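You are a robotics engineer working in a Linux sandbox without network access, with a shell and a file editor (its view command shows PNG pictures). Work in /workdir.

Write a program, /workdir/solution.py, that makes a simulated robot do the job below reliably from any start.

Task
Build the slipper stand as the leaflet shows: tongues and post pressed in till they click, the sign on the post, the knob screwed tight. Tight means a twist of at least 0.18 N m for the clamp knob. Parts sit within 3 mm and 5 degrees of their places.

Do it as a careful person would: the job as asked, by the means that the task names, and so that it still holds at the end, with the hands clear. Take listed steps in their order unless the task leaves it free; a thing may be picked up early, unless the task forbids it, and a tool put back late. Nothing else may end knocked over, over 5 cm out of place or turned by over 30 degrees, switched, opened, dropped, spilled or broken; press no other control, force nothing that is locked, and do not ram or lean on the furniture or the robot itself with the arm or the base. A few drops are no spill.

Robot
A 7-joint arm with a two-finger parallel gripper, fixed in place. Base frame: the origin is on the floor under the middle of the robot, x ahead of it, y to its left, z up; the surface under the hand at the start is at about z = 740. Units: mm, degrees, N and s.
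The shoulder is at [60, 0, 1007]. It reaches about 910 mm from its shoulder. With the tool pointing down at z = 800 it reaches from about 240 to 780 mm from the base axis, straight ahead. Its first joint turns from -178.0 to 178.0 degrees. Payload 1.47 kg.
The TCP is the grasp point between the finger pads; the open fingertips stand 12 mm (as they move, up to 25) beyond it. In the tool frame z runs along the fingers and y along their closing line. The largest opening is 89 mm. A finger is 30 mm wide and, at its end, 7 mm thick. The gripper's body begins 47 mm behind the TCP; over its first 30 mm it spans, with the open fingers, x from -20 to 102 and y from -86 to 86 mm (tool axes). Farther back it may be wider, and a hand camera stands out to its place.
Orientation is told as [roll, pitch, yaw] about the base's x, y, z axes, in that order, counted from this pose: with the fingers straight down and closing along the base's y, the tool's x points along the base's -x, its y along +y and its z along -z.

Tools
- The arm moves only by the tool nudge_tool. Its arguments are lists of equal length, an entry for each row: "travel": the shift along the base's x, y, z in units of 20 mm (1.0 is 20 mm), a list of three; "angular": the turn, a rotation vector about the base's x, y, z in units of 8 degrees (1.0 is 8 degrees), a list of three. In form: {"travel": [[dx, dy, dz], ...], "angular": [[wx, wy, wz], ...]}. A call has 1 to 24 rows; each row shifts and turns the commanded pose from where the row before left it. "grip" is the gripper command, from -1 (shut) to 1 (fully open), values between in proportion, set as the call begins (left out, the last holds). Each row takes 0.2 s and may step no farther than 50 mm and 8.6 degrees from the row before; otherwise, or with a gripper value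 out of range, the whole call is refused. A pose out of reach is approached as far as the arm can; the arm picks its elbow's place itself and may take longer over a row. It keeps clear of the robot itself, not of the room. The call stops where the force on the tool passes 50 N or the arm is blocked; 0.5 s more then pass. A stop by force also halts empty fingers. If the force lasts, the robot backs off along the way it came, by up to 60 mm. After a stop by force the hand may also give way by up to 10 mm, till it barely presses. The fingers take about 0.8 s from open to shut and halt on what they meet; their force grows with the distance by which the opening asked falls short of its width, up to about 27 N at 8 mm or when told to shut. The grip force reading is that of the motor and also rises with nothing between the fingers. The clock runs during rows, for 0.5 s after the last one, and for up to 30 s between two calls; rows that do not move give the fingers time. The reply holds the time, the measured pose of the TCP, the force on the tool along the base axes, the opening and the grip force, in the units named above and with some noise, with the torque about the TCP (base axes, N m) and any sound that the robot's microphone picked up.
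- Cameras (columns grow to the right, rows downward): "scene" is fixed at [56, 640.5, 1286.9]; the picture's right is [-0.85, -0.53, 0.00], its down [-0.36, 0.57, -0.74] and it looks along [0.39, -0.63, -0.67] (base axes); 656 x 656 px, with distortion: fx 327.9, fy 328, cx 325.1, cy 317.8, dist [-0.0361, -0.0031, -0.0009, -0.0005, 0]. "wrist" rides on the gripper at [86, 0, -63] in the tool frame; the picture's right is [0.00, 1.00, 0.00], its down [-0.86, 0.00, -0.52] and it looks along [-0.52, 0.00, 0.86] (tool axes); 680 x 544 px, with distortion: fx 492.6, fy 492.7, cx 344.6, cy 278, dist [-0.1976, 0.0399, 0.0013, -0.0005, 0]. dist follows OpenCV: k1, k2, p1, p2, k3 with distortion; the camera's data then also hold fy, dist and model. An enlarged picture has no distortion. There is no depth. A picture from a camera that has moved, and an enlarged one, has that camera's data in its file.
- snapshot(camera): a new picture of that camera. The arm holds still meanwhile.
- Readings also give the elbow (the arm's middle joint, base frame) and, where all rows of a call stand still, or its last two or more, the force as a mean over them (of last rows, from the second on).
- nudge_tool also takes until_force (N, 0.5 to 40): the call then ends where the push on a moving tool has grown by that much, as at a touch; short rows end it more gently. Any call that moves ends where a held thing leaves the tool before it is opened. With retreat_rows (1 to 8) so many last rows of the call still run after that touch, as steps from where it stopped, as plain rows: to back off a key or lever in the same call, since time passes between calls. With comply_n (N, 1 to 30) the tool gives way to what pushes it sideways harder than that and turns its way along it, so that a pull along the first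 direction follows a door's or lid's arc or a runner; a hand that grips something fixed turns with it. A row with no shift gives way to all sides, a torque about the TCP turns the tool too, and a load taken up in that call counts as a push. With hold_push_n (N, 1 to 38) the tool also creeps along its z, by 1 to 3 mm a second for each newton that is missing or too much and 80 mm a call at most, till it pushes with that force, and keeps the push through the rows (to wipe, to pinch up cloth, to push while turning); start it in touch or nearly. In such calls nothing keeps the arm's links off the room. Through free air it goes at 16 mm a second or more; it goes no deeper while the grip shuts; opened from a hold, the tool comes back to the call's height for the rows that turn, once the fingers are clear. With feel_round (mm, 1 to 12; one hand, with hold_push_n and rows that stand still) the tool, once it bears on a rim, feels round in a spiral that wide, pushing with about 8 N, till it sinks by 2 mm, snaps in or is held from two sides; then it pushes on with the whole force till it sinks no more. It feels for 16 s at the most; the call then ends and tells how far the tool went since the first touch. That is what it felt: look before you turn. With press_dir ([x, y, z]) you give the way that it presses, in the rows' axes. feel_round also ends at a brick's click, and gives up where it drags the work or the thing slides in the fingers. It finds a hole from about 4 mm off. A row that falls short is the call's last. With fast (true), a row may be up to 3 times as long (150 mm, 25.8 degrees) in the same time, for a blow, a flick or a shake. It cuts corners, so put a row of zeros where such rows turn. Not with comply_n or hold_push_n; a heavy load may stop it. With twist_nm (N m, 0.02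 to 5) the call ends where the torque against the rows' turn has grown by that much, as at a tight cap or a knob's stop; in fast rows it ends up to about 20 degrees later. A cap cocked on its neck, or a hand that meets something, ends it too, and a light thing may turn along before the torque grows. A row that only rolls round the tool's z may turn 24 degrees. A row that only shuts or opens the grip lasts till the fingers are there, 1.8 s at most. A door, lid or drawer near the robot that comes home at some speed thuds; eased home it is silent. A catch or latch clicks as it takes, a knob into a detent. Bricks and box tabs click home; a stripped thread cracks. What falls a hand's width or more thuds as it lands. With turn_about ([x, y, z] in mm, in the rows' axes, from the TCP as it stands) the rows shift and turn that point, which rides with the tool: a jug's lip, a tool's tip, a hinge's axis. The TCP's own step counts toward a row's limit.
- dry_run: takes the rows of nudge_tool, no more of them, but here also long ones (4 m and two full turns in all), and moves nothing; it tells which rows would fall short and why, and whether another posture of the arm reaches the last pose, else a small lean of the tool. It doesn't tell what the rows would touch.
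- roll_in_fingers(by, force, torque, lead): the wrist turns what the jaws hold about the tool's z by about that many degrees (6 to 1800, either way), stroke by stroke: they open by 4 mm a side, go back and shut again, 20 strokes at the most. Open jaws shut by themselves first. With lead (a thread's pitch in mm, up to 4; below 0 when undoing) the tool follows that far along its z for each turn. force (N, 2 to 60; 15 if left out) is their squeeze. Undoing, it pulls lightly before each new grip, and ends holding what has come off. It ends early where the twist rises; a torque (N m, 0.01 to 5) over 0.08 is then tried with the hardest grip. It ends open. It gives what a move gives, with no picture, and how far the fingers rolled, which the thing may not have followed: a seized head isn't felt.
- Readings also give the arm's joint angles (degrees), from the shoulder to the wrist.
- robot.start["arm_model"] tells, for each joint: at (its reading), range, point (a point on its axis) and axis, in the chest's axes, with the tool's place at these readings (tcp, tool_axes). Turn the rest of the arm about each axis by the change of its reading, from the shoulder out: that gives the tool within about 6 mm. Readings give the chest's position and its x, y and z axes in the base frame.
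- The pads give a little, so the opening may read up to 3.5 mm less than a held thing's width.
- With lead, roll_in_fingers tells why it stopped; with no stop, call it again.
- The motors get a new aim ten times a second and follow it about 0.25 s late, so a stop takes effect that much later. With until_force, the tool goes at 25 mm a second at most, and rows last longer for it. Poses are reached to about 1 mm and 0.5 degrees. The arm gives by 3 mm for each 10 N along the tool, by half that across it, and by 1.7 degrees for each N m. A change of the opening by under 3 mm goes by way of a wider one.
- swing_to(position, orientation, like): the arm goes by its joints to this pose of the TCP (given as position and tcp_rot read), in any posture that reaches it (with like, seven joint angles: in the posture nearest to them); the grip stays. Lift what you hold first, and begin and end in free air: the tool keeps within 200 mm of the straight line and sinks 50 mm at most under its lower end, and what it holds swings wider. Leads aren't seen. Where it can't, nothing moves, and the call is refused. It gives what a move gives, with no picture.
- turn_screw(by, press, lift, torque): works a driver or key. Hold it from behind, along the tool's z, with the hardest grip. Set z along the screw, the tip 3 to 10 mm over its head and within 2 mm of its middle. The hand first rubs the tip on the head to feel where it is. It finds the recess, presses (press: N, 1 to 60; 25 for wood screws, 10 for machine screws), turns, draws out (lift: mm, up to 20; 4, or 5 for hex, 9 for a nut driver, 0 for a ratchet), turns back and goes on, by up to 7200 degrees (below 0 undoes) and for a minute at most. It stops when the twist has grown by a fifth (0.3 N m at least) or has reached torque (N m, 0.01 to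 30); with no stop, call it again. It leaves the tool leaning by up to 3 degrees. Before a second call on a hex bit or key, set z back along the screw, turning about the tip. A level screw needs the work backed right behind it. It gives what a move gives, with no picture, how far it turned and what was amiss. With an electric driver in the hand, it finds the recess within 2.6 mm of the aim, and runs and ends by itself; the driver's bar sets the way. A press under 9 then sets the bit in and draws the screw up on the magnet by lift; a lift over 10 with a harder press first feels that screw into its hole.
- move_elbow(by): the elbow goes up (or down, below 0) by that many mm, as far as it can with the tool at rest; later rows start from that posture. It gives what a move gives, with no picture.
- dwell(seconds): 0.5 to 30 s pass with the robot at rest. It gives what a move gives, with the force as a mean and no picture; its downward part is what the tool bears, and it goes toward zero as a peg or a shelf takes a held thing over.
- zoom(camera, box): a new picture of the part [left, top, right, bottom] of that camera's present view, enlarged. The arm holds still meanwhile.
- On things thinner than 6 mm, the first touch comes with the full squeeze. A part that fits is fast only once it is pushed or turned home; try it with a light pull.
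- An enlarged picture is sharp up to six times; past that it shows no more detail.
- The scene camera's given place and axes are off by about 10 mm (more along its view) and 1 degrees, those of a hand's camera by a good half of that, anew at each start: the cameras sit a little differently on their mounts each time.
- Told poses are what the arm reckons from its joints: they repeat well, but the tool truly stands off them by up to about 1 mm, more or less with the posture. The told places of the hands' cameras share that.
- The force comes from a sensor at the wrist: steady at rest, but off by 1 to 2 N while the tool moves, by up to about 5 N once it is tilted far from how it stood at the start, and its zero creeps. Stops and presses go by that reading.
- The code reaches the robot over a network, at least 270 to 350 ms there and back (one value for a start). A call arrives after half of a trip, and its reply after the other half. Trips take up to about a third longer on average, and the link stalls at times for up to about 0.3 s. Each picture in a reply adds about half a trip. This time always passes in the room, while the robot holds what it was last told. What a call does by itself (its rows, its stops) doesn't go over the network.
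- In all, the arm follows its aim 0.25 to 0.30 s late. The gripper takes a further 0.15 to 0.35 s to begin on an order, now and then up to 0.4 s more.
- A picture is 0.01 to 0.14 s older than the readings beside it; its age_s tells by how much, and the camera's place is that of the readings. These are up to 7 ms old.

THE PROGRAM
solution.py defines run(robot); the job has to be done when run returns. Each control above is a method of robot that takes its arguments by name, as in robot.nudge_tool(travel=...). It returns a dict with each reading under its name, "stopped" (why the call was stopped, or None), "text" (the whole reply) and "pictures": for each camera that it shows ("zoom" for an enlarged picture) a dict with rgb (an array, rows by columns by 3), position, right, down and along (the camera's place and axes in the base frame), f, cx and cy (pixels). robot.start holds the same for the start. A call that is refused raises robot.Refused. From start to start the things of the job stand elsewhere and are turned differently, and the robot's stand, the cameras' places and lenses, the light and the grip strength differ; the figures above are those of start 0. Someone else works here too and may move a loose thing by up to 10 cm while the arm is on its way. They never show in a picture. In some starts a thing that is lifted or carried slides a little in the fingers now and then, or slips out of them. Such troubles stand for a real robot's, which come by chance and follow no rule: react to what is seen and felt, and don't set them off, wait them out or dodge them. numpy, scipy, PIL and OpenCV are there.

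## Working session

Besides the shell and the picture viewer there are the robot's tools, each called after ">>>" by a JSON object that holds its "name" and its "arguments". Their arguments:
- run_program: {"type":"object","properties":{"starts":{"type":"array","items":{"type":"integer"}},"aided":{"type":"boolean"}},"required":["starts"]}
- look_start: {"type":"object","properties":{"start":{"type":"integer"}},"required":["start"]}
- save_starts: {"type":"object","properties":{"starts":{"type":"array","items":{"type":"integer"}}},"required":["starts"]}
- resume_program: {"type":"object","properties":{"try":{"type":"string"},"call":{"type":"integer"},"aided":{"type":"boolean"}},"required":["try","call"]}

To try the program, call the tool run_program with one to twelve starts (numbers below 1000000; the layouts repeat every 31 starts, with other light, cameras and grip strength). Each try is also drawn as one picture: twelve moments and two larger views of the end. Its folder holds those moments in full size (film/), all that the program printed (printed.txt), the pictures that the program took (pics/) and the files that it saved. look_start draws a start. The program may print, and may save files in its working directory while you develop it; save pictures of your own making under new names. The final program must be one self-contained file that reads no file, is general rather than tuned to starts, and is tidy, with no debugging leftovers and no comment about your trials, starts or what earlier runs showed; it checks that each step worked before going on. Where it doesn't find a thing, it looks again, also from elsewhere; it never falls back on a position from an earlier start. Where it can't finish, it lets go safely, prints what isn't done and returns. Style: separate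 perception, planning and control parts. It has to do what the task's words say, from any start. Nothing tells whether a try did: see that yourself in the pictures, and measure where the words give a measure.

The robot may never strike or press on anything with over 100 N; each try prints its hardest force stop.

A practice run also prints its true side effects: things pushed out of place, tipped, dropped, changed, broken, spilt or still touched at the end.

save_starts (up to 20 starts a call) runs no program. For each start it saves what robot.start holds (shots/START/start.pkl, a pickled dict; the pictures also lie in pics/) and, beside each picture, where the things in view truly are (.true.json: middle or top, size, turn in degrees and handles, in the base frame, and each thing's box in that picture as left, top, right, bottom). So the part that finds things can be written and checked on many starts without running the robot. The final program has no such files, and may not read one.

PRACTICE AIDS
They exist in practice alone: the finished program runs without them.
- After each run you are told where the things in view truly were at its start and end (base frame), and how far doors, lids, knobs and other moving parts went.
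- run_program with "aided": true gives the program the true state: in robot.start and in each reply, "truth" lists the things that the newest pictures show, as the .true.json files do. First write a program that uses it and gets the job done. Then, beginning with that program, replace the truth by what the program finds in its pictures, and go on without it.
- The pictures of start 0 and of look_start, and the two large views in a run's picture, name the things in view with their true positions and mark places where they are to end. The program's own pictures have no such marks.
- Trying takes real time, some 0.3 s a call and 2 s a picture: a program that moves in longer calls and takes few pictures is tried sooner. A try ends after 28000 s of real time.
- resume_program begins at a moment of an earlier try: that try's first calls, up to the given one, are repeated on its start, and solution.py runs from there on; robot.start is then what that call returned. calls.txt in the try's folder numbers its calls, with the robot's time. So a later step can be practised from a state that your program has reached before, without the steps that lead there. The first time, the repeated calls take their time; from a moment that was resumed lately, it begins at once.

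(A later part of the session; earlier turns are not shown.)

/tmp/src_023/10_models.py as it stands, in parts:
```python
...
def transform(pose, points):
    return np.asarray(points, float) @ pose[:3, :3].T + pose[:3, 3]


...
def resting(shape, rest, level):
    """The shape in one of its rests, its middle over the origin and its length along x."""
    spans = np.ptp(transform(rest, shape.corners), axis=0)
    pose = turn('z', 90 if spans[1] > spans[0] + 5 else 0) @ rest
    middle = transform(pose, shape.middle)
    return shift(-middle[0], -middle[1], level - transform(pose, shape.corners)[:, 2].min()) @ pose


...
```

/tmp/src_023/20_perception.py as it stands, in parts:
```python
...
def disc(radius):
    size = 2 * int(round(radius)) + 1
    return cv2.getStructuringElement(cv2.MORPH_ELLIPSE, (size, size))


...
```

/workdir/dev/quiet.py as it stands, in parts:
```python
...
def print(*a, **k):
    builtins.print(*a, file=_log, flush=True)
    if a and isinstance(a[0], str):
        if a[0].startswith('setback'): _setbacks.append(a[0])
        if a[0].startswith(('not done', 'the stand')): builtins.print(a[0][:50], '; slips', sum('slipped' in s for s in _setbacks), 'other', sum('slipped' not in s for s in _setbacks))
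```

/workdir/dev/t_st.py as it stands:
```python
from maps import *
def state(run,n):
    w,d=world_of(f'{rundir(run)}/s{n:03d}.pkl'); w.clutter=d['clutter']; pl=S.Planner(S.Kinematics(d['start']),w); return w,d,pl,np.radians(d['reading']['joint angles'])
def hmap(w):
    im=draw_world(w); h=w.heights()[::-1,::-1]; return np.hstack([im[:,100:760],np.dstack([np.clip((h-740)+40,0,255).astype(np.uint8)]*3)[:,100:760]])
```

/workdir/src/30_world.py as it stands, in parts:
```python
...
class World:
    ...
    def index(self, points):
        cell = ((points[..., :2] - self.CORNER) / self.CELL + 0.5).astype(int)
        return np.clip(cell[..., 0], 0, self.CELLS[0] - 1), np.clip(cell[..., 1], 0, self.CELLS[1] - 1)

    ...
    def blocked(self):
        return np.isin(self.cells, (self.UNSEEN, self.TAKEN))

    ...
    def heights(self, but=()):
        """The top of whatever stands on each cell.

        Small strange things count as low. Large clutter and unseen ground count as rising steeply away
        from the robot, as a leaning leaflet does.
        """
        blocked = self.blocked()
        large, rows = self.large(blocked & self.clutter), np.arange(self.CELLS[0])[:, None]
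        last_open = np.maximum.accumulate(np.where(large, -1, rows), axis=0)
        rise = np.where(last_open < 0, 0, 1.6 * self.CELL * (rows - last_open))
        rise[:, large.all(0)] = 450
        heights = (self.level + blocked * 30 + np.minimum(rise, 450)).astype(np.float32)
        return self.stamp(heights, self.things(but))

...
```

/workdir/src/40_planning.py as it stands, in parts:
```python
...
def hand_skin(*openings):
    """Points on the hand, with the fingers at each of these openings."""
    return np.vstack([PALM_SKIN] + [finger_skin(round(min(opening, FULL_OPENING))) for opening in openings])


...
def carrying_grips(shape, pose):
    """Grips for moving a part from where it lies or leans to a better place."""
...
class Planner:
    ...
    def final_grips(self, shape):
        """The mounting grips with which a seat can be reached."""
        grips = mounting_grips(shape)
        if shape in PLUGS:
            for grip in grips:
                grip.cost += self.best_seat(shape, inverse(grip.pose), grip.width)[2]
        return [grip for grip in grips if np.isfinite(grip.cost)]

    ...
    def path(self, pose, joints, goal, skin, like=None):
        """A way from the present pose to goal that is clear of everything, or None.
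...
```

```bash
cd /workdir; cat src/20_perception*
```

```text
# ======================================================================================
# Perception
# ======================================================================================

# Each paint as (log red/green, log blue/green), counted from the table's own colour.
TINTS = [(TABLE, (0.0, 0.0)), (WHITE, (0.18, 0.03)), (WOOD, (0.36, -0.21)), (WOOD, (0.39, -0.31)),
         (WOOD, (0.55, -0.5)), (PINK, (0.84, 0.3)), (PINK, (0.55, 0.2)), (BLUE, (-0.1, 0.34)), (BLUE, (-0.33, 0.45)),
         (BLUE, (-0.5, 0.5)), (RED, (1.35, 0.05)), (RED, (0.8, -0.05)), (WHITE, (0.11, 0.22)), (OTHER, (-0.35, 0.95)),
         (OTHER, (0.9, -0.9)), (OTHER, (0.3, -1.0)), (OTHER, (-0.7, -0.3))]

# How far a fit may stray, in mm along and degrees about the axes that it is given.
ON_TABLE = (10, 10, 0.05, 0.02, 0.02, 10)
FREELY = (10, 10, 10, 10, 10, 10)
IN_HAND = (5, 0.5, 5, 1.5, 6, 1.5)
ARM_ERROR = (0.7, 0.7, 0.7, 0.12, 0.12, 0.12)


def tint_of(image):
    smooth = cv2.GaussianBlur(image, (0, 0), 1.2) + 2
    return np.log(smooth[..., [0, 2]] / smooth[..., 1:2]), smooth.mean(2)


def sample(image, at, how=cv2.INTER_LINEAR):
    at = at.astype(np.float32)
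    return cv2.remap(image, at[..., 0], at[..., 1], how)


def disc(radius):
    size = 2 * int(round(radius)) + 1
    return cv2.getStructuringElement(cv2.MORPH_ELLIPSE, (size, size))


def grow(mask, radius):
    return cv2.dilate(mask.astype(np.uint8), disc(radius)) > 0


class Camera:
    """What is learnt about the hand camera in this run: its true seat and the table's colour."""

    def __init__(self):
        self.mount = np.eye(4)
        self.table_tint = None

    @property
    def calibrated(self):
        return not np.allclose(self.mount, np.eye(4))

    def learn_colours(self, pictures):
        tints = np.vstack([tint_of(p['rgb'].astype(np.float32))[0][::3, ::3].reshape(-1, 2) for p in pictures])
        counts, reds, blues = np.histogram2d(*tints.T, bins=80, range=[[-0.8, 0.8]] * 2)
        red, blue = np.unravel_index(cv2.GaussianBlur(counts, (0, 0), 1).argmax(), counts.shape)
        near = np.linalg.norm(tints - (reds[red] + 0.01, blues[blue] + 0.01), axis=1) < 0.08
        self.table_tint = np.median(tints[near], axis=0).astype(np.float32)


class View:
    """A picture without its distortion, each pixel labelled with its paint."""

    def __init__(self, camera, picture, tool, opening):
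        self.camera, self.tool, self.opening = camera, tool, opening
        axes = np.column_stack([picture['right'], picture['down'], picture['along']])
        self.told = make_pose(Rotation.from_matrix(axes).as_matrix(), picture['position'])
        self.focal = picture['f']
        self._undistort(picture)
        self._label()
        self.mask_fingers()

    def mask_fingers(self):
        fingers = self.mask([transform(self.tool, corners) for corners in finger_boxes(self.opening)])
        self.usable = self.inside & ~grow(fingers, 7 if self.camera.calibrated else 45)

    def mask_load(self, things):
        self.usable &= ~self.cover(things, 25)
        return self

    def _undistort(self, picture):
        height, width = picture['rgb'].shape[:2]
        lens = np.array([[picture['f'], 0, picture['cx']], [0, picture.get('fy', picture['f']), picture['cy']], [0, 0, 1]])
        self.centre = np.array([picture['cx'] + 70, picture['cy'] + 50])
        ideal = np.array([[self.focal, 0, self.centre[0]], [0, self.focal, self.centre[1]], [0, 0, 1]])
        dist = np.array(picture.get('dist', np.zeros(5)), float)
        x, y = cv2.initUndistortRectifyMap(lens, dist, None, ideal, (width + 140, height + 100), cv2.CV_32FC1)
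        self.image = cv2.remap(picture['rgb'], x, y, cv2.INTER_CUBIC, borderMode=cv2.BORDER_REPLICATE).astype(np.float32)
        self.inside = (x > 2) & (x < width - 3) & (y > 2) & (y < height - 3)

    def _label(self):
        tint, light = tint_of(self.image)
        tint -= self.camera.table_tint
        distances = np.array([(tint[..., 0] - a) ** 2 + (tint[..., 1] - b) ** 2 for _, (a, b) in TINTS])
        self.labels = np.array([paint for paint, _ in TINTS], np.uint8)[distances.argmin(0)]
        table = light[(self.labels == TABLE) & self.inside]
        self.level = np.percentile(table if len(table) > 5000 else light[self.inside], 60)
        limit = np.array([0.33, 0.48, 0.38, 0.25, 0.2, 0.15, 0.4])[self.labels]
        self.labels[(self.labels == WHITE) & (light < 0.9 * self.level)] = GREY
        self.labels[light < limit * self.level] = DARK

    @property
    def pose(self):
        return self.told @ self.camera.mount

    @property
    def eye(self):
        return self.pose[:3, 3]

    def project(self, points):
        """Pixels of points, and their depths."""
        seen = transform(inverse(self.pose), points)
        depth = np.maximum(seen[..., 2], 1.0)
        return self.focal * seen[..., :2] / depth[..., None] + self.centre, depth

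    def rays(self, pixels):
        return np.column_stack([(pixels - self.centre) / self.focal, np.ones(len(pixels))]) @ self.pose[:3, :3].T

    def on_level(self, pixels, z):
        rays = self.rays(pixels)
        return self.eye + rays * ((z - self.eye[2]) / np.minimum(rays[:, 2], -0.05))[:, None]

    def shows(self, points):
        pixels, depth = self.project(points)
        return (sample(self.usable.view(np.uint8), pixels[None], cv2.INTER_NEAREST)[0] > 0) & (depth > 20)

    def mask(self, hulls):
        """The pixels covered by convex bodies, each given by its corners."""
        canvas = np.zeros(self.labels.shape, np.uint8)
        for corners in hulls:
            pixels, depth = self.project(corners)
            if (depth > 10).sum() > 2:
                outline = cv2.convexHull((np.clip(pixels[depth > 10], -2e4, 2e4) * 8).astype(np.int32))
                cv2.fillConvexPoly(canvas, outline, 1, shift=3)
        return canvas > 0

    def cover(self, things, margin=0):
        """The pixels covered by (shape, pose) pairs, grown by margin pixels."""
        return grow(self.mask([transform(pose, solid.corners) for shape, pose in things for solid in shape.solids]), margin)

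    def paints(self, paints):
        return cv2.LUT(self.labels, np.isin(np.arange(256), paints).astype(np.uint8)) > 0

    def depths(self, shape, pose):
        """How far away a shape's surface is at each pixel; infinite beside it."""
        depths, back = np.full(self.labels.shape, np.inf, np.float32), inverse(pose)
        for solid in shape.solids:
            rows, columns = np.nonzero(self.mask([transform(pose, solid.corners)]))
            ahead = transform(back, self.eye + self.rays(np.column_stack([columns, rows])))
            depths[rows, columns] = np.minimum(depths[rows, columns], solid.crossings(transform(back, self.eye), ahead)[0])
        return depths


class Backdrop:
    """What the known things account for in a view: their depths, and which pixels they leave fresh."""

    def __init__(self, view, things):
        self.view, self.things = view, []
        self.depths = np.full(view.labels.shape, np.inf, np.float32)
        self.fresh, self.outlines = view.usable.copy(), np.zeros_like(view.usable)
        for thing in things:
            self.add(*thing)

    def add(self, shape, pose):
        view = self.view
        self.things.append((shape, pose))
        self.depths = np.minimum(self.depths, view.depths(shape, pose))
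        for piece in (*shape.solids, *shape.marks):
            mask = view.mask([transform(pose, piece.corners)])
            if mask.any():
                wider = grow(mask, 4)
                self.fresh &= ~(wider & view.paints((WOOD,) if piece in BASE.solids else (*piece.paints, DARK, GREY)))
                self.outlines |= wider & grow(~mask, 4)


class Edges:
    """A shape's visible outline in one view, matched to the nearest likely edges of the picture."""

    def __init__(self, view, shape, pose, others, reach):
        self.view = view
        self._visible_outline(shape, pose, others)
        if len(self.points):
            self._search(reach)
        else:
            self.offset = self.scale = self.found = np.zeros(0)

    def _visible_outline(self, shape, pose, others):
        eye = transform(inverse(pose), self.view.eye)
        rows, paints, self.total = [], [], 0
        for piece in [*shape.solids, *shape.marks]:
            if not piece.paints:
                continue
            point, along, out = piece.outline(eye)
            keep = np.ones(len(point), bool)
            if piece in shape.solids:
                for solid in shape.solids:
                    if solid is not piece:
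                        beyond = 40 * unit(point - eye) * (shape is KNOB)
                        keep &= ~solid.hides(eye, point + 0.5 * out + beyond, 0.3)
            self.total += keep.sum()
            rows.append(np.stack([point, point + along, point + out], axis=1)[keep])
            paints.append(np.tile(np.isin(PAINTS, piece.paints), (keep.sum(), 1)))
        rows, paints = transform(pose, np.vstack(rows)), np.vstack(paints)
        keep = self.view.shows(rows[:, 0]) if len(rows) else np.zeros(0, bool)
        for other, place in others:
            back = inverse(place)
            for solid in other.solids:
                keep &= ~solid.hides(transform(back, self.view.eye), transform(back, rows[:, 0]), 1.5)
        pixels, depth = self.view.project(rows[keep])
        self.points, self.paints, self.pixels = rows[keep, 0], paints[keep], pixels[:, 0]
        self.scale = self.view.focal / depth[:, 0]
        self.tangent = unit(pixels[:, 1] - pixels[:, 0])
        normal = self.tangent[:, ::-1] * (1, -1)
        self.normal = normal * np.sign(((pixels[:, 2] - pixels[:, 0]) * normal).sum(1, keepdims=True))

    def _search(self, reach):
        """Along each normal, the sharpest step that has the piece's paint on its inner side."""
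        limit = np.maximum(reach * self.scale, 2.0)
        half = int(2 * min(limit.max(), 70)) + 7
        steps = np.arange(-half, half + 1) / 2
        line = self.pixels[:, None] + self.normal[:, None] * steps[:, None]
        colour = sum(sample(self.view.image, line + self.tangent[:, None] * side) for side in (-2, -1, 0, 1, 2)) / 5
        contrast = np.linalg.norm(colour[:, 8:-4] - colour[:, 4:-8], axis=2) / self.view.level
        rows = np.arange(len(line))
        painted = self.paints[rows[:, None], sample(self.view.labels, line, cv2.INTER_NEAREST)].astype(float)
        usable = sample(self.view.usable.view(np.uint8), line, cv2.INTER_NEAREST) > 0
        inside, outside = (painted[:, :-12] + painted[:, 2:-10]) / 2, (painted[:, 12:] + painted[:, 10:-2]) / 2
        steps = steps[6:-6]
        merit = np.sqrt(contrast) * (0.2 + inside * (1 - 0.7 * outside)) * np.exp(-0.5 * (steps / limit[:, None]) ** 2)
        peak = (contrast[:, 1:-1] >= contrast[:, 2:]) & (contrast[:, 1:-1] > contrast[:, :-2])
        merit = (merit * usable[:, 6:-6] * (np.abs(steps) <= limit[:, None]))[:, 1:-1] * peak
        best = merit.argmax(1) + 1
        before, top, after = (contrast[rows, best + k] for k in (-1, 0, 1))
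        self.offset = steps[best] + 0.25 * np.clip((after - before) / (2 * top - before - after + 1e-9), -1, 1)
        self.found = (merit.max(1) > 0) * np.clip((top - 0.04) / 0.08, 0, 1)

    def gradient(self):
        """How each offset answers to a shift of its point in the base frame."""
        slant = (self.normal * (self.pixels - self.view.centre)).sum(1, keepdims=True) / self.view.focal
        return np.hstack([self.normal, -slant]) * self.scale[:, None] @ self.view.pose[:3, :3].T

    def jacobian(self, about):
        gradient = self.gradient()
        return np.hstack([gradient, np.cross(self.points - about, gradient)])

    def weights(self, reach):
        """Robust weights, eased because neighbouring points share their errors."""
        width = np.maximum(0.35 * reach * self.scale, 0.7)
        return self.found / (1 + (self.offset / width) ** 2) ** 2 / (0.25 + (0.25 * self.scale) ** 2) / 6

    def agreeing(self):
        return ((np.abs(self.offset) < np.maximum(0.7 * self.scale, 1.2)) * self.found).sum()


class Fit:
    """A pose with how much of its outline is seen, and how much of that lies near and right on edges of the pictures."""

    def __init__(self, pose, edges):
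        self.pose = pose
        count = sum(len(e.points) for e in edges)
        self.seen = count / max(1, sum(e.total for e in edges))
        self.support = sum(e.found.sum() for e in edges) / max(count, 12)
        self.agreement = sum(e.agreeing() for e in edges) / max(count, 12)


def stiffness(freedom, axes):
    both = np.kron(np.eye(2), axes)
    return both @ np.diag(np.r_[freedom[:3], np.radians(freedom[3:])] ** -2.0) @ both.T


def narrowing(reach):
    """Search ranges that shrink from reach down to a millimetre."""
    return np.geomspace(reach, 1.0, 3 + int(2 * np.log2(reach)))


def fit_pose(shape, guess, views, freedom, others=(), reach=5.0, axes=np.eye(3), about=None):
    """Moves a shape from its guessed pose till its outline lies on the edges in the views."""
    about = transform(guess, shape.middle) if about is None else about
    prior, step = stiffness(freedom, axes), np.zeros(6)
    for span in narrowing(reach):
        system, target = prior.copy(), -prior @ step
        for view in views:
            edges = Edges(view, shape, twist(step, about) @ guess, others, span)
            if len(edges.points):
                jacobian = edges.jacobian(about + step[:3])
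                weighted = jacobian.T * edges.weights(span)
                system += weighted @ jacobian
                target += weighted @ edges.offset
        step += np.linalg.solve(system, target)
    pose = twist(step, about) @ guess
    return Fit(pose, [Edges(view, shape, pose, others, 1.5) for view in views])


def calibrate(camera, base, views):
    """Finds the camera's seat on the hand together with the base's pose, from views near and far.

    Each view may be off by the arm's own small error. Returns the pose and how many views bore it out.
    """
    prior = np.zeros((12, 12))
    prior[:6, :6] = stiffness((20, 20, 5, 0.02, 0.02, 20), np.eye(3))
    prior[6:, 6:] = stiffness((6, 6, 9, 0.7, 0.7, 0.7), np.eye(3))
    step, about = np.zeros(12), base[:3, 3]
    camera.mount = np.eye(4)
    for reach in (12.0, 4.0, 2.0):
        system, target, good = prior.copy(), -prior @ step, 0
        pose = twist(step[:6], about) @ base
        for view in views:
            rough = fit_pose(BASE, pose, [view], (10, 10, 6, 0.5, 0.5, 3), reach=reach)
            if rough.seen < 0.2 or rough.agreement < 0.7:
                continue
            edges = Edges(view, BASE, rough.pose, (), 1.2)
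            drift = transform(pose @ inverse(rough.pose), edges.points) - edges.points
            on_arm = -edges.jacobian(view.eye) @ np.kron(np.eye(2), view.pose[:3, :3])
            jacobian = np.column_stack([on_arm, edges.jacobian(about), on_arm, edges.offset - (edges.gradient() * drift).sum(1)])
< truncated lines 310-342 >
...s, shares = np.transpose([overlap(backdrop, shape, pose) for backdrop in backdrops])
    return np.average(matches, weights=shares ** 2) if shares.sum() > least else None


def patches(backdrop, paints):
    """The outlines of the fresh patches of these paints."""
    mask = (backdrop.view.paints(paints) & backdrop.fresh).astype(np.uint8)
    mask = cv2.morphologyEx(cv2.morphologyEx(mask, cv2.MORPH_OPEN, disc(1)), cv2.MORPH_CLOSE, disc(2))
    mask = cv2.morphologyEx(mask, cv2.MORPH_OPEN, disc(3))
    contours = cv2.findContours(mask, cv2.RETR_EXTERNAL, cv2.CHAIN_APPROX_NONE)[0]
    return [contour[:, 0].astype(float) for contour in contours if len(contour) > 30]


def footprint(points):
    """Centre, length, width and bearing of the least rectangle round some points."""
    centre, (length, width), angle = cv2.minAreaRect(points[:, :2].astype(np.float32))
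    return (np.array(centre), length, width, angle) if length >= width else (np.array(centre), width, length, angle + 90)


def find_base(views, level):
    """A rough pose for the base: where its plan, a wooden board with a pink strip, best matches the views."""
    cell, corner, top = 4.0, np.array([100.0, -800.0]), level + BASE.size[2]
    grid = np.dstack([*(np.indices((230, 400)) * cell + corner[:, None, None]), np.full((230, 400), top)])
    votes = np.zeros((3, 230, 400), np.float32)
    for view in views:
        pixels, depth = view.project(grid)
        seen = sample(np.where(view.usable, view.labels, OTHER).astype(np.uint8) + 1, pixels, cv2.INTER_NEAREST)
        votes += [(seen == paint + 1) & (depth > 20) for paint in (TABLE, WOOD, PINK)]
    table, wood, pink = votes / np.maximum(votes.sum(0), 1)
    around = np.moveaxis(np.indices((85, 85)) - 42, 0, -1) * cell
    best = (0.45, None)
    for heading in range(0, 360, 4):
        x, y = np.moveaxis(around @ turn('z', heading)[:2, :2], -1, 0)
        strip, board = (np.abs(x) < 100) & (np.abs(y + 64) < 7), (np.abs(x) < 120) & (np.abs(y) < 75)
        rim = (np.abs(x) < 135) & (np.abs(y) < 90) & ~board
        match = sum(cv2.filter2D(image, -1, (weight * zone / zone.sum()).astype(np.float32), borderType=cv2.BORDER_CONSTANT)
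                    for image, zone, weight in ((wood - table, board & ~strip, 0.6), (table - wood, rim, 0.25), (pink, strip, 0.25)))
        if match.max() > best[0]:
            place = np.array(np.unravel_index(match.argmax(), match.shape)) * cell + corner
            best = (match.max(), shift(*place, top) @ turn('z', heading))
    return best[1]


def part_guesses(backdrop, shape, level):
    """Poses for a part in its usual rest, from patches that look about as large as it would there."""
    view, lying = backdrop.view, resting(shape, shape.rests[0], level)
    z = transform(lying, shape.middle)[2]
    painted = np.vstack([solid.corners for solid in shape.solids if solid.paints == shape.paints])
    for pixels in patches(backdrop, shape.paints):
        centre, length, width, angle = footprint(view.on_level(pixels, z))
        if length > 1.5 * shape.size.max() + 30 or np.hypot(*centre) > 1100:
            continue
        for flip in (0, 15) if shape is KNOB else (0, 180):
            pose = shift(*centre) @ turn('z', angle + flip) @ lying
            model = footprint(view.on_level(view.project(transform(pose, painted))[0], z))
            if 0.75 < length / model[1] < 1.25 and 0.6 < width / model[2] < 1.5:
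                yield shift(*(centre - model[0])) @ pose


def distinct(shape, poses, spacing):
    """The poses whose middles are apart from those of all earlier ones."""
    kept = []
    for pose in poses:
        if all(gap(pose, other, shape.middle)[0] > spacing for other in kept):
            kept.append(pose)
    return kept


def detect(backdrops, shape, level):
    """All places where the views show this shape whole and in its usual rest on the table, the surest first."""
    def shows(backdrop, pose):
        return backdrop.view.shows(transform(pose, shape.corners)).all()

    poses, others = [], backdrops[0].things
    for backdrop in backdrops:
        for guess in part_guesses(backdrop, shape, level):
            fit = fit_pose(shape, guess, [backdrop.view], ON_TABLE, others, reach=7.0)
            new = all(gap(fit.pose, pose)[0] > 4 or gap(fit.pose, pose)[1] > 20 for pose in poses)
            if new and shows(backdrop, fit.pose) and fit.seen > 0.55 and fit.agreement > 0.5:
                if overlap(backdrop, shape, fit.pose)[0] > 0.65:
                    poses.append(fit.pose)
    rated = []
    for pose in poses:
        showing = [backdrop for backdrop in backdrops if shows(backdrop, pose)]
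        fit = fit_pose(shape, pose, [backdrop.view for backdrop in showing], ON_TABLE, others, reach=3.0)
        rated.append(((paint_match(showing, shape, fit.pose) or 0) + 0.5 * fit.agreement, fit.pose))
    return distinct(shape, [pose for _, pose in sorted(rated, key=lambda entry: -entry[0])], 35)


class Search:
    """Finds a part that may lie or lean in any way.

    Random poses climb towards where the part's edges fall on its paint and on edges of the pictures,
    where it accounts for the most of the fresh paint, and where something bears it.
    """

    def __init__(self, shape, backdrops, world):
        self.shape, self.backdrops, self.world = shape, backdrops, world
        self.ground, self.random = world.ground(), np.random.default_rng(0)
        solids = [solid for solid in shape.solids if solid.paints]
        palette = sorted({solid.paints for solid in solids})
        points = np.vstack([solid.edges[:, 0] for solid in solids]) - shape.middle
        layers = np.concatenate([[palette.index(solid.paints)] * len(solid.edges) for solid in solids])
        chosen = self.random.choice(len(points), 80, replace=False)
        self.points, self.layers = points[chosen].astype(np.float32), layers[chosen]
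        self.sharp = [np.dstack([self._evidence(backdrop, paints) for paints in palette]) for backdrop in backdrops]
        self.fresh, self.stale = (np.vstack([self._sightings(backdrop, fresh) for backdrop in backdrops]) for fresh in (True, False))
        self.probes = self.random.permutation(self.fresh)[:120].astype(np.float32)
        due = np.prod(np.sort(shape.size)[1:]) * 3 * (backdrops[0].view.focal / 380) ** 2
        self.probe_worth = len(self.fresh) / max(len(self.probes), 1) / np.clip(len(self.fresh), 0.5 * due, 1.5 * due)

    @staticmethod
    def _evidence(backdrop, paints):
        view = backdrop.view
        painted = view.paints(paints)
        smooth = cv2.GaussianBlur(view.image, (0, 0), 1.2) / view.level
        slope = np.sqrt(sum(cv2.Sobel(smooth, -1, *order, scale=0.125) ** 2 for order in ((1, 0), (0, 1))).sum(2))
        edge = np.clip(slope / 0.04 - 0.3, 0, 1) * ~backdrop.outlines
        near_fresh, near = grow(painted & backdrop.fresh, 2), grow(painted, 2)
        return np.where(near, 0.15 + 0.6 * near_fresh + 0.6 * edge, -1).astype(np.float32)

    def _sightings(self, backdrop, fresh):
        """The rays, as eye and direction, on which the part's paint shows over ground that is free of clutter."""
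        view, world = backdrop.view, self.world
        painted = view.paints(self.shape.paints) & view.usable & (backdrop.fresh == fresh)
        pixels = np.argwhere(cv2.morphologyEx(painted.astype(np.uint8), cv2.MORPH_OPEN, disc(3)))[:, ::-1]
        pixels = pixels[~world.clutter[world.index(view.on_level(pixels, world.level))]]
        return np.hstack([np.tile(view.eye, (len(pixels), 1)), view.rays(pixels)])

    def _blurred(self, blur):
        return [cv2.GaussianBlur(image, (0, 0), blur).reshape(image.shape) for image in self.sharp]

    def _bodies(self, turns, places):
        return self.points @ turns.transpose(0, 2, 1).astype(np.float32) + places[:, None].astype(np.float32)

    def _clearance(self, bodies):
        return (bodies[..., 2] - self.ground[self.world.index(bodies)]).min(1)

    def _coverage(self, turns, places):
        """The share of the fresh paint that the part's bounding box covers."""
        turns, half = turns.astype(np.float32), (self.shape.size / 2).astype(np.float32)
        eyes, rays = (self.probes[:, :3] - places[:, None].astype(np.float32)) @ turns, self.probes[:, 3:] @ turns + 1e-9
        middle, spread_ = -eyes / rays, half / np.abs(rays)
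        return ((middle - spread_).max(2) < (middle + spread_).min(2)).sum(1) * self.probe_worth

    def _score(self, turns, places, evidence):
        bodies = self._bodies(turns, places)
        total, count = 0.0, 0.7 * len(self.points)
        for backdrop, image in zip(self.backdrops, evidence):
            pixels, depth = backdrop.view.project(bodies)
            at = tuple(np.clip(pixels[..., 1 - k] + 0.5, 0, image.shape[k] - 1).astype(int) for k in (0, 1))
            showing = backdrop.view.usable[at] & (depth < backdrop.depths[at] + 4)
            total, count = total + (image[(*at, self.layers)] * showing).sum(1), count + showing.sum(1)
        clearance, astray = self._clearance(bodies), self.world.clutter[self.world.index(bodies)].mean(1)
        doubt = 0.008 * np.minimum(np.abs(clearance), 15) - 0.02 * np.minimum(clearance + 3, 0) + 3 * np.maximum(astray - 0.5, 0)
        return total / count + 0.7 * self._coverage(turns, places) - doubt

    def _seeds(self, count):
        """Random poses that stand on the ground and cover a pixel of the part's paint."""
        random, sightings = self.random, np.vstack([self.fresh, self.stale[::12]])
        eyes, rays = np.split(random.choice(sightings, count), 2, axis=1)
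        faces = Rotation.from_matrix(np.array([UPRIGHT, INVERTED, FLAT, FLAT, ON_EDGE])[random.integers(5, size=count), :3, :3])
        angles = np.column_stack([random.uniform(0, 360, count), random.exponential(16, count), random.uniform(0, 360, count)])
        turns = (Rotation.from_euler('zxz', angles, degrees=True) * faces).as_matrix()
        bodies = self._bodies(turns, np.zeros((count, 3)))
        anchors = bodies[np.arange(count)[:, None], random.integers(len(self.points), size=(count, 2))].mean(1)
        z = self.world.level + random.uniform(0, 30, count) + anchors[:, 2] - bodies[..., 2].min(1)
        places = eyes + rays * ((z - eyes[:, 2]) / np.minimum(rays[:, 2], -0.05))[:, None] - anchors
        places[:, 2] -= self._clearance(self._bodies(turns, places))
        return turns, places

    def _climb(self, turns, places, evidence, strides):
        """Moves each pose by random steps that better its score; returns them with the best first."""
        count, levers = len(turns), np.sqrt((self.points ** 2).sum(1).mean() - (self.points ** 2).mean(0))
        for stride in strides:
            noise = self.random.normal(0, stride, (count, 14, 6)) * (self.random.random((count, 14, 6)) < 0.5)
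            noise[:, 0] = 0
            turns = np.repeat(turns, 14, axis=0) @ Rotation.from_rotvec(noise[..., 3:].reshape(-1, 3) / levers).as_matrix()
            places = (places[:, None] + noise[..., :3]).reshape(-1, 3)
            scores = self._score(turns, places, evidence)
            best = scores.reshape(count, 14).argmax(1) + 14 * np.arange(count)
            best = best[np.argsort(-scores[best])]
            turns, places = turns[best], places[best]
        return turns, places

    def candidates(self):
        """Poses that match the views, best first."""
        if not len(self.fresh) + len(self.stale):
            return []
        turns, places = self._seeds(24000)
        evidence = self._blurred(5.0)
        best = np.argsort(-self._score(turns, places, evidence))[:140]
        turns, places = self._climb(turns[best], places[best], evidence, np.geomspace(9, 3, 14))
        mistakable = [turn('y', 180)] if self.shape in PLUGS else [turn('x', angle) for angle in (90, 180, 270)]
        turns = np.vstack([turns[:45]] + [turns[:15] @ other[:3, :3] for other in mistakable])
        places = np.vstack([places[:45]] + [places[:15]] * len(mistakable))
        turns, places = self._climb(turns, places, self._blurred(1.5), np.geomspace(4, 0.4, 22))
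        return [make_pose(axes, place) @ shift(*-self.shape.middle) for axes, place in zip(turns, places)]

    def best_pose(self, hints=()):
        """The pose that the views bear out best, or None. hints are further poses worth trying."""
        shape, views, others = self.shape, [backdrop.view for backdrop in self.backdrops], self.backdrops[0].things
        guesses = []
        for pose in self.candidates():
            if all(unlike(shape, pose, other) for other in guesses) and len(guesses) < 6:
                guesses.append(pose)
        rated, evidence = [], self._blurred(1.0)
        for guess in [*guesses, *hints]:
            fits = [(fit_pose(shape, guess, views, FREELY, others, reach=3.0), 0.0)]
            flat = laid_flat(shape, fits[0][0].pose, self.ground[self.world.index(transform(guess, shape.middle))])
            if np.abs(transform(flat, shape.corners) - transform(fits[0][0].pose, shape.corners)).max() < 9:
                fits.append((fit_pose(shape, flat, views, ON_TABLE, others, reach=3.0), 0.06))
            for fit, favour in fits:
                match = paint_match(self.backdrops, shape, fit.pose, least=1.2) or 0
                score = self._score(fit.pose[None, :3, :3], transform(fit.pose, shape.middle)[None], evidence)[0]
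                if match > 0.65 and match + fit.support > (1.35 if shape in PLUGS else 1.55) and score > 0.4:
                    rated.append((match + score + 0.5 * fit.agreement + favour, fit.pose))
        return max(rated, key=lambda entry: entry[0])[1] if rated else None


def unlike(shape, one, other):
    """Whether two poses of a part differ by more than a fit would mend."""
    corners = transform(other, shape.corners)
    return all(np.abs(transform(one @ alike, shape.corners) - corners).max() > 6 for alike in shape.alike)


def word_upright(backdrops, pose):
    """Whether the sign's word stands upright at this pose: its middle, the two Ps, is heavier at the top."""
    x, z = np.meshgrid(np.arange(-36, 36, 0.5), np.arange(6, 30, 0.5))
    verdict = 0.0
    for backdrop, side in itertools.product(backdrops, (1, -1)):
        view, face = backdrop.view, transform(pose, np.dstack([x, np.full_like(x, side * SIGN.size[1] / 2), z]))
        facing = side * pose[:3, 1] @ unit(view.eye - face.mean((0, 1)))
        pixels, depth = view.project(face)
        if facing > 0.15 and view.shows(face.reshape(-1, 3)).all():
            showing = sample(backdrop.depths, pixels, cv2.INTER_NEAREST) > depth
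            green = sample(view.image, pixels)[..., 1]
            ink = (green > np.mean(np.percentile(green, (20, 90)))) & showing
            middle, ends = ink & (np.abs(x) < 8), ink & (np.abs(x) >= 8)
            if middle.any() and ends.any():
                verdict += facing * showing[np.abs(x) < 8].mean() ** 3 * (z[middle].mean() - z[ends].mean())
    return verdict >= 0
```

```bash
cd /workdir; cat dev/maps.py; ls runs | grep ^027; cat dev/ev.sh dev/log.sh; python3 - <<'E'
import re
p='src/30_world.py'; s=open(p).read()
old=s[s.index("        blocked = self.blocked()\n        large, rows"):s.index("        heights = (self.level + blocked")]
new='''        blocked = self.blocked()
        large, rows = self.large(blocked & self.clutter), np.arange(self.CELLS[0])[:, None]
        open_ground = cv2.morphologyEx((~large).astype(np.uint8), cv2.MORPH_OPEN, disc(5)) > 0
        last_open = np.maximum.accumulate(np.where(open_ground, rows, -1), axis=0)
        rise = np.where(large & (last_open >= 0), 1.6 * self.CELL * (rows - last_open), 0)
        rise[:, ~open_ground.any(0)] = 450
'''
open(p,'w').write(s.replace(old,new))
E
./build.sh; cd dev; cat > /tmp/a.py <<'E'
import sys; sys.path.insert(0,'/workdir/dev')
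from t_st import *
w,d,pl,q=state('27_1035',369)
print([len(pl.final_grips(s)) for s in (S.SHORT,)])
cv2.imwrite('/tmp/h.png',hmap(w))
E
OMP_NUM_THREADS=1 python3 /tmp/a.py
```

```text
from viz import *
def world_of(f):
    d=pickle.load(open(f,'rb')); w=S.World(d['level']); w.cells=d['cells']; w.base=d['base']
    for p,(pose,seat) in zip(w.parts,d['parts']): p.pose,p.seat=pose,seat
    return w,d
def draw_world(w,extra=()):
    im=np.array([[40,40,40],[90,150,90],[90,130,130],[30,30,200]],np.uint8)[w.cells]
    h=w.stamp(np.zeros(w.CELLS,np.float32),w.things()); im[h>0]=np.clip((h[h>0]-740)*4+100,0,255)[:,None]
    h=w.stamp(np.zeros(w.CELLS,np.float32),extra); im[h>0]=(255,200,0)
    return im[::-1,::-1].copy()
if __name__=='__main__':
    tiles([draw_world(world_of(sorted(glob.glob(rundir(r)+'/s*.pkl'))[0])[0]) for r in sys.argv[1:]],2,800)
027_start1020
027_start1023
027_start1026
027_start1029
027_start1032
027_start1035
#!/bin/bash
# usage: ev.sh run_start [from to]; events only
d=/workdir/runs/$(printf %03d ${1%%_*})_start${1#*_}
awk -v a=${2:-0} -v b=${3:-99999} '{ if (match($0,/^   #[0-9]+/)) n=substr($0,5,RLENGTH-4)+0; if (n>=a && n<=b) { if ($0 ~ /^setback/) print "[" n "] " $0; else if ($0 ~ /DROP|INSPECT|NOTE/) print } }' $d/log.txt | sed -E "s/ +/ /g; s/setback while [^:]*: //; s/\.0([],])/\1/g; s/\. /  /g; s/ +/ /g; s/ tongue//g; s/ out of the fingers//; s/ None up None//; s/INSPECT/I/; s/survey [0-9.]+s/sv/; s/'//g" | cut -c1-150
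#!/bin/bash
# usage: log.sh run_start from to  (call numbers); compact log
d=$(ls -d /workdir/runs/$(printf %03d ${1%%_*})_start*${1#*_} 2>/dev/null | head -1)
awk -v a=$2 -v b=$3 '{ if (match($0,/^   #[0-9]+/)) n=substr($0,5,RLENGTH-4)+0; if (n>=a && n<=b) print }' $(ls $d/log.txt $d/printed.txt 2>/dev/null | head -1) | grep -v ' snap$' | sed -E "s/ +/ /g; s/'//g; s/until_force/uf/; s/stopped in row [0-9]+: touch //; s/ t: [0-9.]+//; s/nudge/n/; s/ g: [0-9.]+//; s/([0-9]\.[0-9]{2})[0-9]+/\1/g" | cut -c1-${4:-190}
[6]
```

View /tmp/h.png

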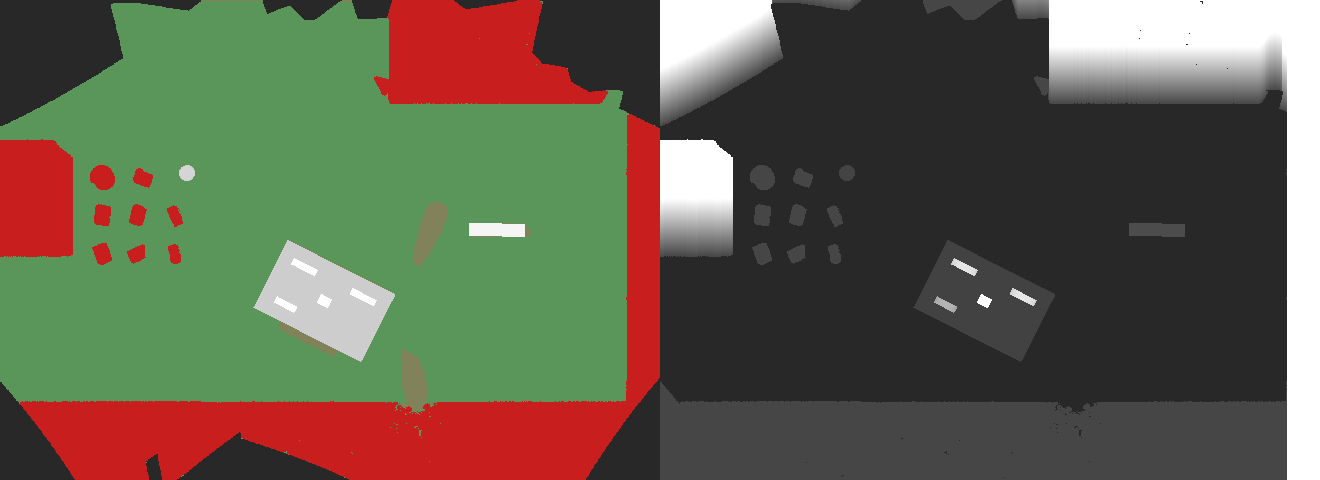

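```bash
cd /workdir; ls runs/027_start1023/s*.pkl runs/027_start1032/s*.pkl | xargs -n1 basename | tr '\n' ' '; dev/ev.sh 27_1023 540 800; echo; dev/ev.sh 27_1032 540 800; grep -n 'taking' runs/027_start1023/log.txt | tail -22 | cut -c1-220
```

```text
s030.pkl s059.pkl s073.pkl s1016.pkl s1033.pkl s106.pkl s1154.pkl s1171.pkl s121.pkl s1292.pkl s1309.pkl s1430.pkl s1447.pkl s146.pkl s1568.pkl s1585.pkl s163.pkl s1706.pkl s1723.pkl s199.pkl s210.pkl s241.pkl s252.pkl s266.pkl s296.pkl s310.pkl s319.pkl s325.pkl s358.pkl s380.pkl s410.pkl s436.pkl s449.pkl s484.pkl s507.pkl s521.pkl s531.pkl s538.pkl s612.pkl s740.pkl s757.pkl s878.pkl s895.pkl s031.pkl s059.pkl s072.pkl s097.pkl s1004.pkl s1020.pkl s109.pkl s1142.pkl s1159.pkl s1281.pkl s1298.pkl s135.pkl s1420.pkl s1437.pkl s149.pkl s1559.pkl s1576.pkl s1698.pkl s1715.pkl s177.pkl s184.pkl s216.pkl s240.pkl s259.pkl s288.pkl s304.pkl s316.pkl s326.pkl s368.pkl s377.pkl s422.pkl s453.pkl s460.pkl s528.pkl s536.pkl s551.pkl s562.pkl s571.pkl s600.pkl s725.pkl s743.pkl s865.pkl s882.pkl  I 580 knob False at [851 -30 785.] true ([627, 39, 780], 180, 234.5) tilt
 I 580 knob False at [ 686 96 1006.] true ([627, 39, 780], 180, 240.4) tilt
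 I 590 knob False at [853 -32 756.] true ([627, 39, 780], 180, 237.6) tilt
 I 593 knob False at [ 881 -446 756.] true ([627, 39, 780], 180, 548.2) tilt
 I 612 knob True at [629 39 780.] true ([627, 39, 780], 180, 2.1) tilt 180 up [ 0 0 -1.]
[740] the knob does not come to lie well

 DROP 567 knob [-65 83 280.]
[571] the knob slipped
 I 600 knob True at [823 324 751.] true ([823, 321, 754], 74, 4.0) tilt 80 up [-0.94 -0.29 0.17]
[725] the knob does not come to lie well
1944:  taking 3.1s (array([  0.  , -20.7 ,  22.07, -58.11,  58.11,  75.73]), np.float64(55.7505154497033), np.float64(11.35), array([468.84,  68.35, 755.12, -59.81, -82.32,  82.32]))
1959:  taking 3.4s (array([  0.  , -20.7 ,  22.07, -58.11,  58.11,  75.73]), np.float64(55.7505154497033), np.float64(11.36), array([468.84,  68.35, 755.12, -59.81, -82.32,  82.32]))
1996:  taking 4.8s (array([  0.  , -20.7 ,  22.07, -58.11,  58.11,  75.73]), np.float64(55.7505154497033), np.float64(11.66), array([468.84,  68.35, 755.12, -59.81, -82.32,  82.32]))
2012:  taking 3.1s (array([  0.  , -20.7 ,  22.07, -58.11,  58.11,  75.73]), np.float64(55.7505154497033), np.float64(11.34), array([468.84,  68.35, 755.12, -59.81, -82.32,  82.32]))
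2027:  taking 2.4s (array([  0.  , -20.7 ,  22.07, -58.11,  58.11,  75.73]), np.float64(55.7505154497033), np.float64(11.34), array([468.84,  68.35, 755.12, -59.81, -82.32,  82.32]))
2042:  taking 3.2s (array([  0.  , -20.7 ,  22.07, -58.11,  58.11,  75.73]), np.float64(55.7505154497033), np.float64(11.34), array([468.84,  68.35, 755.12, -59.81, -82.32,  82.32]))
2057:  taking 3.9s (array([  0.  , -20.7 ,  22.07, -58.11,  58.11,  75.73]), np.float64(55.7505154497033), np.float64(11.35), array([468.84,  68.35, 755.12, -59.81, -82.32,  82.32]))
2072:  taking 4.0s (array([  0.  , -20.7 ,  22.07, -58.11,  58.11,  75.73]), np.float64(55.7505154497033), np.float64(11.35), array([468.84,  68.35, 755.12, -59.81, -82.32,  82.32]))
2087:  taking 4.9s (array([  0.  , -20.7 ,  22.07, -58.11,  58.11,  75.73]), np.float64(55.7505154497033), np.float64(11.35), array([468.84,  68.35, 755.12, -59.81, -82.32,  82.32]))
2102:  taking 4.6s (array([  0.  , -20.7 ,  22.07, -58.11,  58.11,  75.73]), np.float64(55.7505154497033), np.float64(11.35), array([468.84,  68.35, 755.12, -59.81, -82.32,  82.32]))
2117:  taking 3.8s (array([  0.  , -20.7 ,  22.07, -58.11,  58.11,  75.73]), np.float64(55.7505154497033), np.float64(11.35), array([468.84,  68.35, 755.12, -59.81, -82.32,  82.32]))
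2132:  taking 4.6s (array([  0.  , -20.7 ,  22.07, -58.11,  58.11,  75.73]), np.float64(55.7505154497033), np.float64(11.36), array([468.84,  68.35, 755.12, -59.81, -82.32,  82.32]))
2169:  taking 4.0s (array([  0.  , -20.7 ,  22.07, -58.11,  58.11,  75.73]), np.float64(55.7505154497033), np.float64(11.66), array([468.84,  68.35, 755.12, -59.81, -82.32,  82.32]))
2185:  taking 4.2s (array([  0.  , -20.7 ,  22.07, -58.11,  58.11,  75.73]), np.float64(55.7505154497033), np.float64(11.35), array([468.84,  68.35, 755.12, -59.81, -82.32,  82.32]))
2200:  taking 4.6s (array([  0.  , -20.7 ,  22.07, -58.11,  58.11,  75.73]), np.float64(55.7505154497033), np.float64(11.35), array([468.84,  68.35, 755.12, -59.81, -82.32,  82.32]))
2215:  taking 4.5s (array([  0.  , -20.7 ,  22.07, -58.11,  58.11,  75.73]), np.float64(55.7505154497033), np.float64(11.35), array([468.84,  68.35, 755.12, -59.81, -82.32,  82.32]))
2230:  taking 4.5s (array([  0.  , -20.7 ,  22.07, -58.11,  58.11,  75.73]), np.float64(55.7505154497033), np.float64(11.36), array([468.84,  68.35, 755.12, -59.81, -82.32,  82.32]))
2245:  taking 3.6s (array([  0.  , -20.7 ,  22.07, -58.11,  58.11,  75.73]), np.float64(55.7505154497033), np.float64(11.35), array([468.84,  68.35, 755.12, -59.81, -82.32,  82.32]))
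2260:  taking 3.1s (array([  0.  , -20.7 ,  22.07, -58.11,  58.11,  75.73]), np.float64(55.7505154497033), np.float64(11.35), array([468.84,  68.35, 755.12, -59.81, -82.32,  82.32]))
2275:  taking 4.3s (array([  0.  , -20.7 ,  22.07, -58.11,  58.11,  75.73]), np.float64(55.7505154497033), np.float64(11.36), array([468.84,  68.35, 755.12, -59.81, -82.32,  82.32]))
2290:  taking 3.9s (array([  0.  , -20.7 ,  22.07, -58.11,  58.11,  75.73]), np.float64(55.7505154497033), np.float64(11.36), array([468.84,  68.35, 755.12, -59.81, -82.32,  82.32]))
2305:  taking 4.8s (array([  0.  , -20.7 ,  22.07, -58.11,  58.11,  75.73]), np.float64(55.7505154497033), np.float64(11.36), array([468.84,  68.35, 755.12, -59.81, -82.32,  82.32]))
```

```bash
cd /workdir/dev; cat > /tmp/a.py <<'E'
import sys; sys.path.insert(0,'/workdir/dev')
from t_st import *
w,d,pl,q=state('27_1023',757)
knob=w.parts[-1]; print(knob.pose.round(2))
for name,pose in (('as is',knob.pose),):
    grips=S.carrying_grips(S.KNOB,pose); print(len(grips))
    rows=[]
    for g in grips:
        tool=S.resting(S.KNOB,S.UPRIGHT,0)@g.pose
        h=0.3-S.transform(tool,S.hand_skin(g.width,g.width+16))[:,2].min()
        on=g.on(pose)
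        rows.append((round(np.degrees(np.arccos(-tool[2,2]))),round(h,1),round(np.degrees(np.arccos(-on[2,2]))),round(on[2,0],1),round(S.transform(on,S.hand_skin(g.width,g.width+26))[:,2].min()-w.level,1),round(g.width,1),round(g.cost,1)))
    for r in sorted(set(rows))[:60]: print(r)
E
OMP_NUM_THREADS=1 python3 /tmp/a.py | sed 's/np.float64//g'; cd ..; dev/log.sh 27_1023 757 775 200
```

```text
[[ -0.29   0.    -0.96 466.31]
 [  0.96  -0.    -0.29  66.53]
 [  0.    -1.     0.   755.12]
 [  0.     0.     0.     1.  ]]
5976
(20, (-9.1), 70, (-0.9), (-57.1), (29.8), (3.6))
(20, (-9.1), 70, (-0.9), (-46.1), (29.8), (5.1))
(20, (-9.1), 70, (0.9), (0.6), (29.8), (3.6))
(20, (-9.1), 70, (0.9), (11.6), (29.8), (5.1))
(20, (-9.1), 73, (-0.8), (-55.5), (29.8), (4.1))
(20, (-9.1), 73, (-0.8), (-46.0), (29.8), (5.6))
(20, (-9.1), 73, (0.8), (-8.0), (29.8), (4.1))
(20, (-9.1), 73, (0.8), (1.6), (29.8), (5.6))
(20, (-9.1), 80, (-0.5), (-35.6), (29.8), (5.6))
(20, (-9.1), 80, (-0.5), (-30.1), (29.8), (7.1))
(20, (-9.1), 80, (0.5), (-35.6), (29.8), (5.6))
(20, (-9.1), 80, (0.5), (-30.1), (29.8), (7.1))
(20, (-3.5), 70, (-0.9), (-57.1), (29.8), (3.1))
(20, (-3.5), 70, (0.9), (0.6), (29.8), (3.1))
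(20, (-3.5), 73, (-0.8), (-55.5), (29.8), (3.6))
(20, (-3.5), 73, (0.8), (-8.0), (29.8), (3.6))
(20, (-3.5), 80, (-0.5), (-35.6), (29.8), (5.1))
(20, (-3.5), 80, (0.5), (-35.6), (29.8), (5.1))
(20, (-3.4), 70, (-0.9), (-46.1), (28.4), (4.6))
(20, (-3.4), 70, (0.9), (11.6), (28.4), (4.6))
(20, (-3.4), 73, (-0.8), (-45.9), (28.4), (5.1))
(20, (-3.4), 73, (0.8), (1.6), (28.4), (5.1))
(20, (-3.4), 80, (-0.5), (-29.5), (28.4), (6.6))
(20, (-3.4), 80, (0.5), (-29.3), (28.4), (6.6))
(20, (2.1), 70, (-0.9), (-57.1), (29.8), (3.6))
(20, (2.1), 70, (0.9), (0.6), (29.8), (3.6))
(20, (2.1), 73, (-0.8), (-55.5), (29.8), (4.1))
(20, (2.1), 73, (0.8), (-8.0), (29.8), (4.1))
(20, (2.1), 80, (-0.5), (-35.6), (29.8), (5.6))
(20, (2.1), 80, (0.5), (-35.6), (29.8), (5.6))
(32, (-3.4), 58, (-0.8), (-33.8), (29.8), (2.6))
(32, (-3.4), 58, (0.8), (7.8), (29.8), (2.6))
(32, (-3.4), 63, (-0.7), (-35.3), (29.8), (3.1))
(32, (-3.4), 63, (0.7), (-7.4), (29.8), (3.1))
(32, (-3.4), 75, (-0.4), (-30.1), (29.8), (4.6))
(32, (-3.4), 75, (0.4), (-30.1), (29.8), (4.6))
(32, (2.2), 58, (-0.8), (-33.8), (29.8), (2.1))
(32, (2.2), 58, (-0.8), (-22.8), (28.4), (3.6))
(32, (2.2), 58, (0.8), (7.8), (29.8), (2.1))
(32, (2.2), 58, (0.8), (18.7), (28.4), (3.6))
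(32, (2.2), 63, (-0.7), (-35.3), (29.8), (2.6))
(32, (2.2), 63, (-0.7), (-25.7), (28.4), (4.1))
(32, (2.2), 63, (0.7), (-7.4), (29.8), (2.6))
(32, (2.2), 63, (0.7), (2.5), (28.4), (4.1))
(32, (2.2), 75, (-0.4), (-30.1), (29.8), (4.1))
(32, (2.2), 75, (-0.4), (-23.8), (28.4), (5.6))
(32, (2.2), 75, (0.4), (-30.1), (29.8), (4.1))
(32, (2.2), 75, (0.4), (-23.8), (28.4), (5.6))
(32, (7.8), 58, (-0.8), (-33.8), (29.8), (2.6))
(32, (7.8), 58, (0.8), (7.8), (29.8), (2.6))
(32, (7.8), 63, (-0.7), (-35.3), (29.8), (3.1))
(32, (7.8), 63, (0.7), (-7.4), (29.8), (3.1))
(32, (7.8), 75, (-0.4), (-30.1), (29.8), (4.6))
(32, (7.8), 75, (0.4), (-30.1), (29.8), (4.6))
(45, (1.9), 45, (-0.7), (-6.5), (29.8), (1.8))
(45, (1.9), 52, (-0.6), (-11.7), (29.8), (2.3))
(45, (1.9), 69, (-0.4), (-25.0), (29.8), (3.8))
(45, (7.5), 45, (-0.7), (-6.5), (29.8), (1.3))
(45, (7.5), 45, (-0.7), (4.5), (28.4), (2.8))
(45, (7.5), 52, (-0.6), (-11.7), (29.8), (1.8))
 fit survey base d [ 0.86 0.68 0.02 -0. -0. 0.16] seen 0.37 agree 0.77
 survey 4.5s []
== mount knob at call 757
 taking 4.6s (array([ 0. , -20.7 , 22.07, -58.11, 58.11, 75.73]), np.float64(55.75), np.float64(11.67), array([468.84, 68.35, 755.12, -59.81, -82.32, 82.32]))
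 #758 swing0 [530.2, 0.6, 1161.3] [0.0, 35.8, 179.9] force: [0.2, -0.2, -0.5] w: 46.0 q: [-3.5, -27.0, 2.9, 125.7, 2.3, 45.6, -1.6] 
 #759 n1 {grip: 0.25} [530.2, 0.6, 1161.1] [-0.1, 35.8, 179.9] mf: [0.1, -0.05, -0.54] w: 56.1 q: [-3.5, -27.0, 2.9, 125.7, 2.3, 45.6, -1.6] 
 #760 swing0 [444.3, 59.7, 820.6] [-0.1, -15.3, -163.2] force: [-0.2, -0.4, -0.2] w: 56.1 q: [8.7, 9.1, 1.1, 130.2, -2.3, 55.9, -5.5] 
 fit sight knob d [ 0.03 0. -1.67 -0. -0.76 -0. ] seen 1.00 agree 0.94
 #762 n4 [446.7, 60.8, 805.7] [0.0, -14.7, -162.2] mf: [0.09, -0.21, -0.38] w: 56.1 q: [8.7, 11.0, 1.3, 130.8, -2.8, 52.9, -5.9] 
 #763 n9 {uf: 5} [447.3, 59.9, 776.0] [0.0, -14.7, -162.2] mf: [0.02, -0.04, -0.3] w: 56.1 q: [8.6, 15.0, 1.1, 131.4, -3.1, 48.2, -5.7] 
 #764 n1 {grip: -1.0} [447.1, 59.9, 776.1] [0.0, -14.9, -162.2] mf: [-0.08, 0.07, -0.27] w: 30.4 q: [8.6, 15.1, 1.1, 131.3, -3.2, 48.4, -5.7] 
 #765 n8 {uf: 12} [447.2, 59.9, 805.7] [0.0, -14.9, -162.2] mf: [-0.06, -0.23, -0.62] w: 30.4 q: [8.5, 11.1, 1.3, 130.6, -2.9, 53.1, -6.0] 
 #766 swing0 [447.4, 61.2, 811.1] [0.0, -14.9, -162.2] force: [-0.1, 0.1, -0.9] w: 30.4 q: [8.6, 10.5, 1.4, 130.3, -2.8, 54.0, -5.9] 
 fit feel_out knob d [-1.28 0.77 2.03 -1.05 1.38 0.44] seen 0.52 agree 1.00
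 #768 n10 {uf: 3.0} [447.8, 61.3, 775.9] [0.0, -14.9, -162.2] force: [0.3, 0.2, -0.1] w: 30.4 q: [8.6, 15.2, 1.3, 131.1, -3.2, 48.4, -5.5] STOPPED
 #769 n1 {grip: 0.04} [447.6, 61.2, 775.9] [0.0, -14.9, -162.2] mf: [-0.08, 0.08, -0.38] w: 46.4 q: [8.6, 15.2, 1.3, 131.2, -3.2, 48.4, -5.5] 
 #770 n5 [447.2, 61.2, 820.8] [0.0, -14.9, -162.2] mf: [0.22, -0.02, -0.27] w: 46.4 q: [8.5, 9.3, 1.5, 130.0, -2.7, 55.5, -5.9] 
 taking 4.6s (array([ 0. , -20.7 , 22.07, -58.11, 58.11, 75.73]), np.float64(55.75), np.float64(11.34), array([468.84, 68.35, 755.12, -59.81, -82.32, 82.32]))
 #771 n1 {grip: 0.25} [447.1, 61.2, 820.6] [0.0, -14.9, -162.2] mf: [0.13, -0.4, -0.48] w: 56.5 q: [8.5, 9.3, 1.5, 130.0, -2.7, 55.5, -5.9] 
 #772 swing0 [445.3, 59.4, 820.4] [0.0, -14.9, -163.4] force: [0.0, -0.4, -0.3] w: 56.5 q: [8.4, 9.0, 1.3, 130.5, -2.4, 55.4, -5.2] 
 fit sight knob d [-0.67 0. -1.44 -0. -0.3 -0. ] seen 1.00 agree 0.93
 #774 n4 [447.5, 60.5, 806.4] [0.0, -14.9, -163.4] mf: [-0.01, 0.04, -0.34] w: 56.5 q: [8.4, 11.1, 1.3, 130.4, -2.5, 53.3, -5.1] 
 #775 n10 {uf: 5} [448.3, 59.5, 775.5] [0.0, -14.9, -163.4] mf: [0.11, -0.25, -0.48] w: 56.5 q: [8.3, 15.3, 1.2, 131.1, -2.9, 48.4, -4.9] 
```

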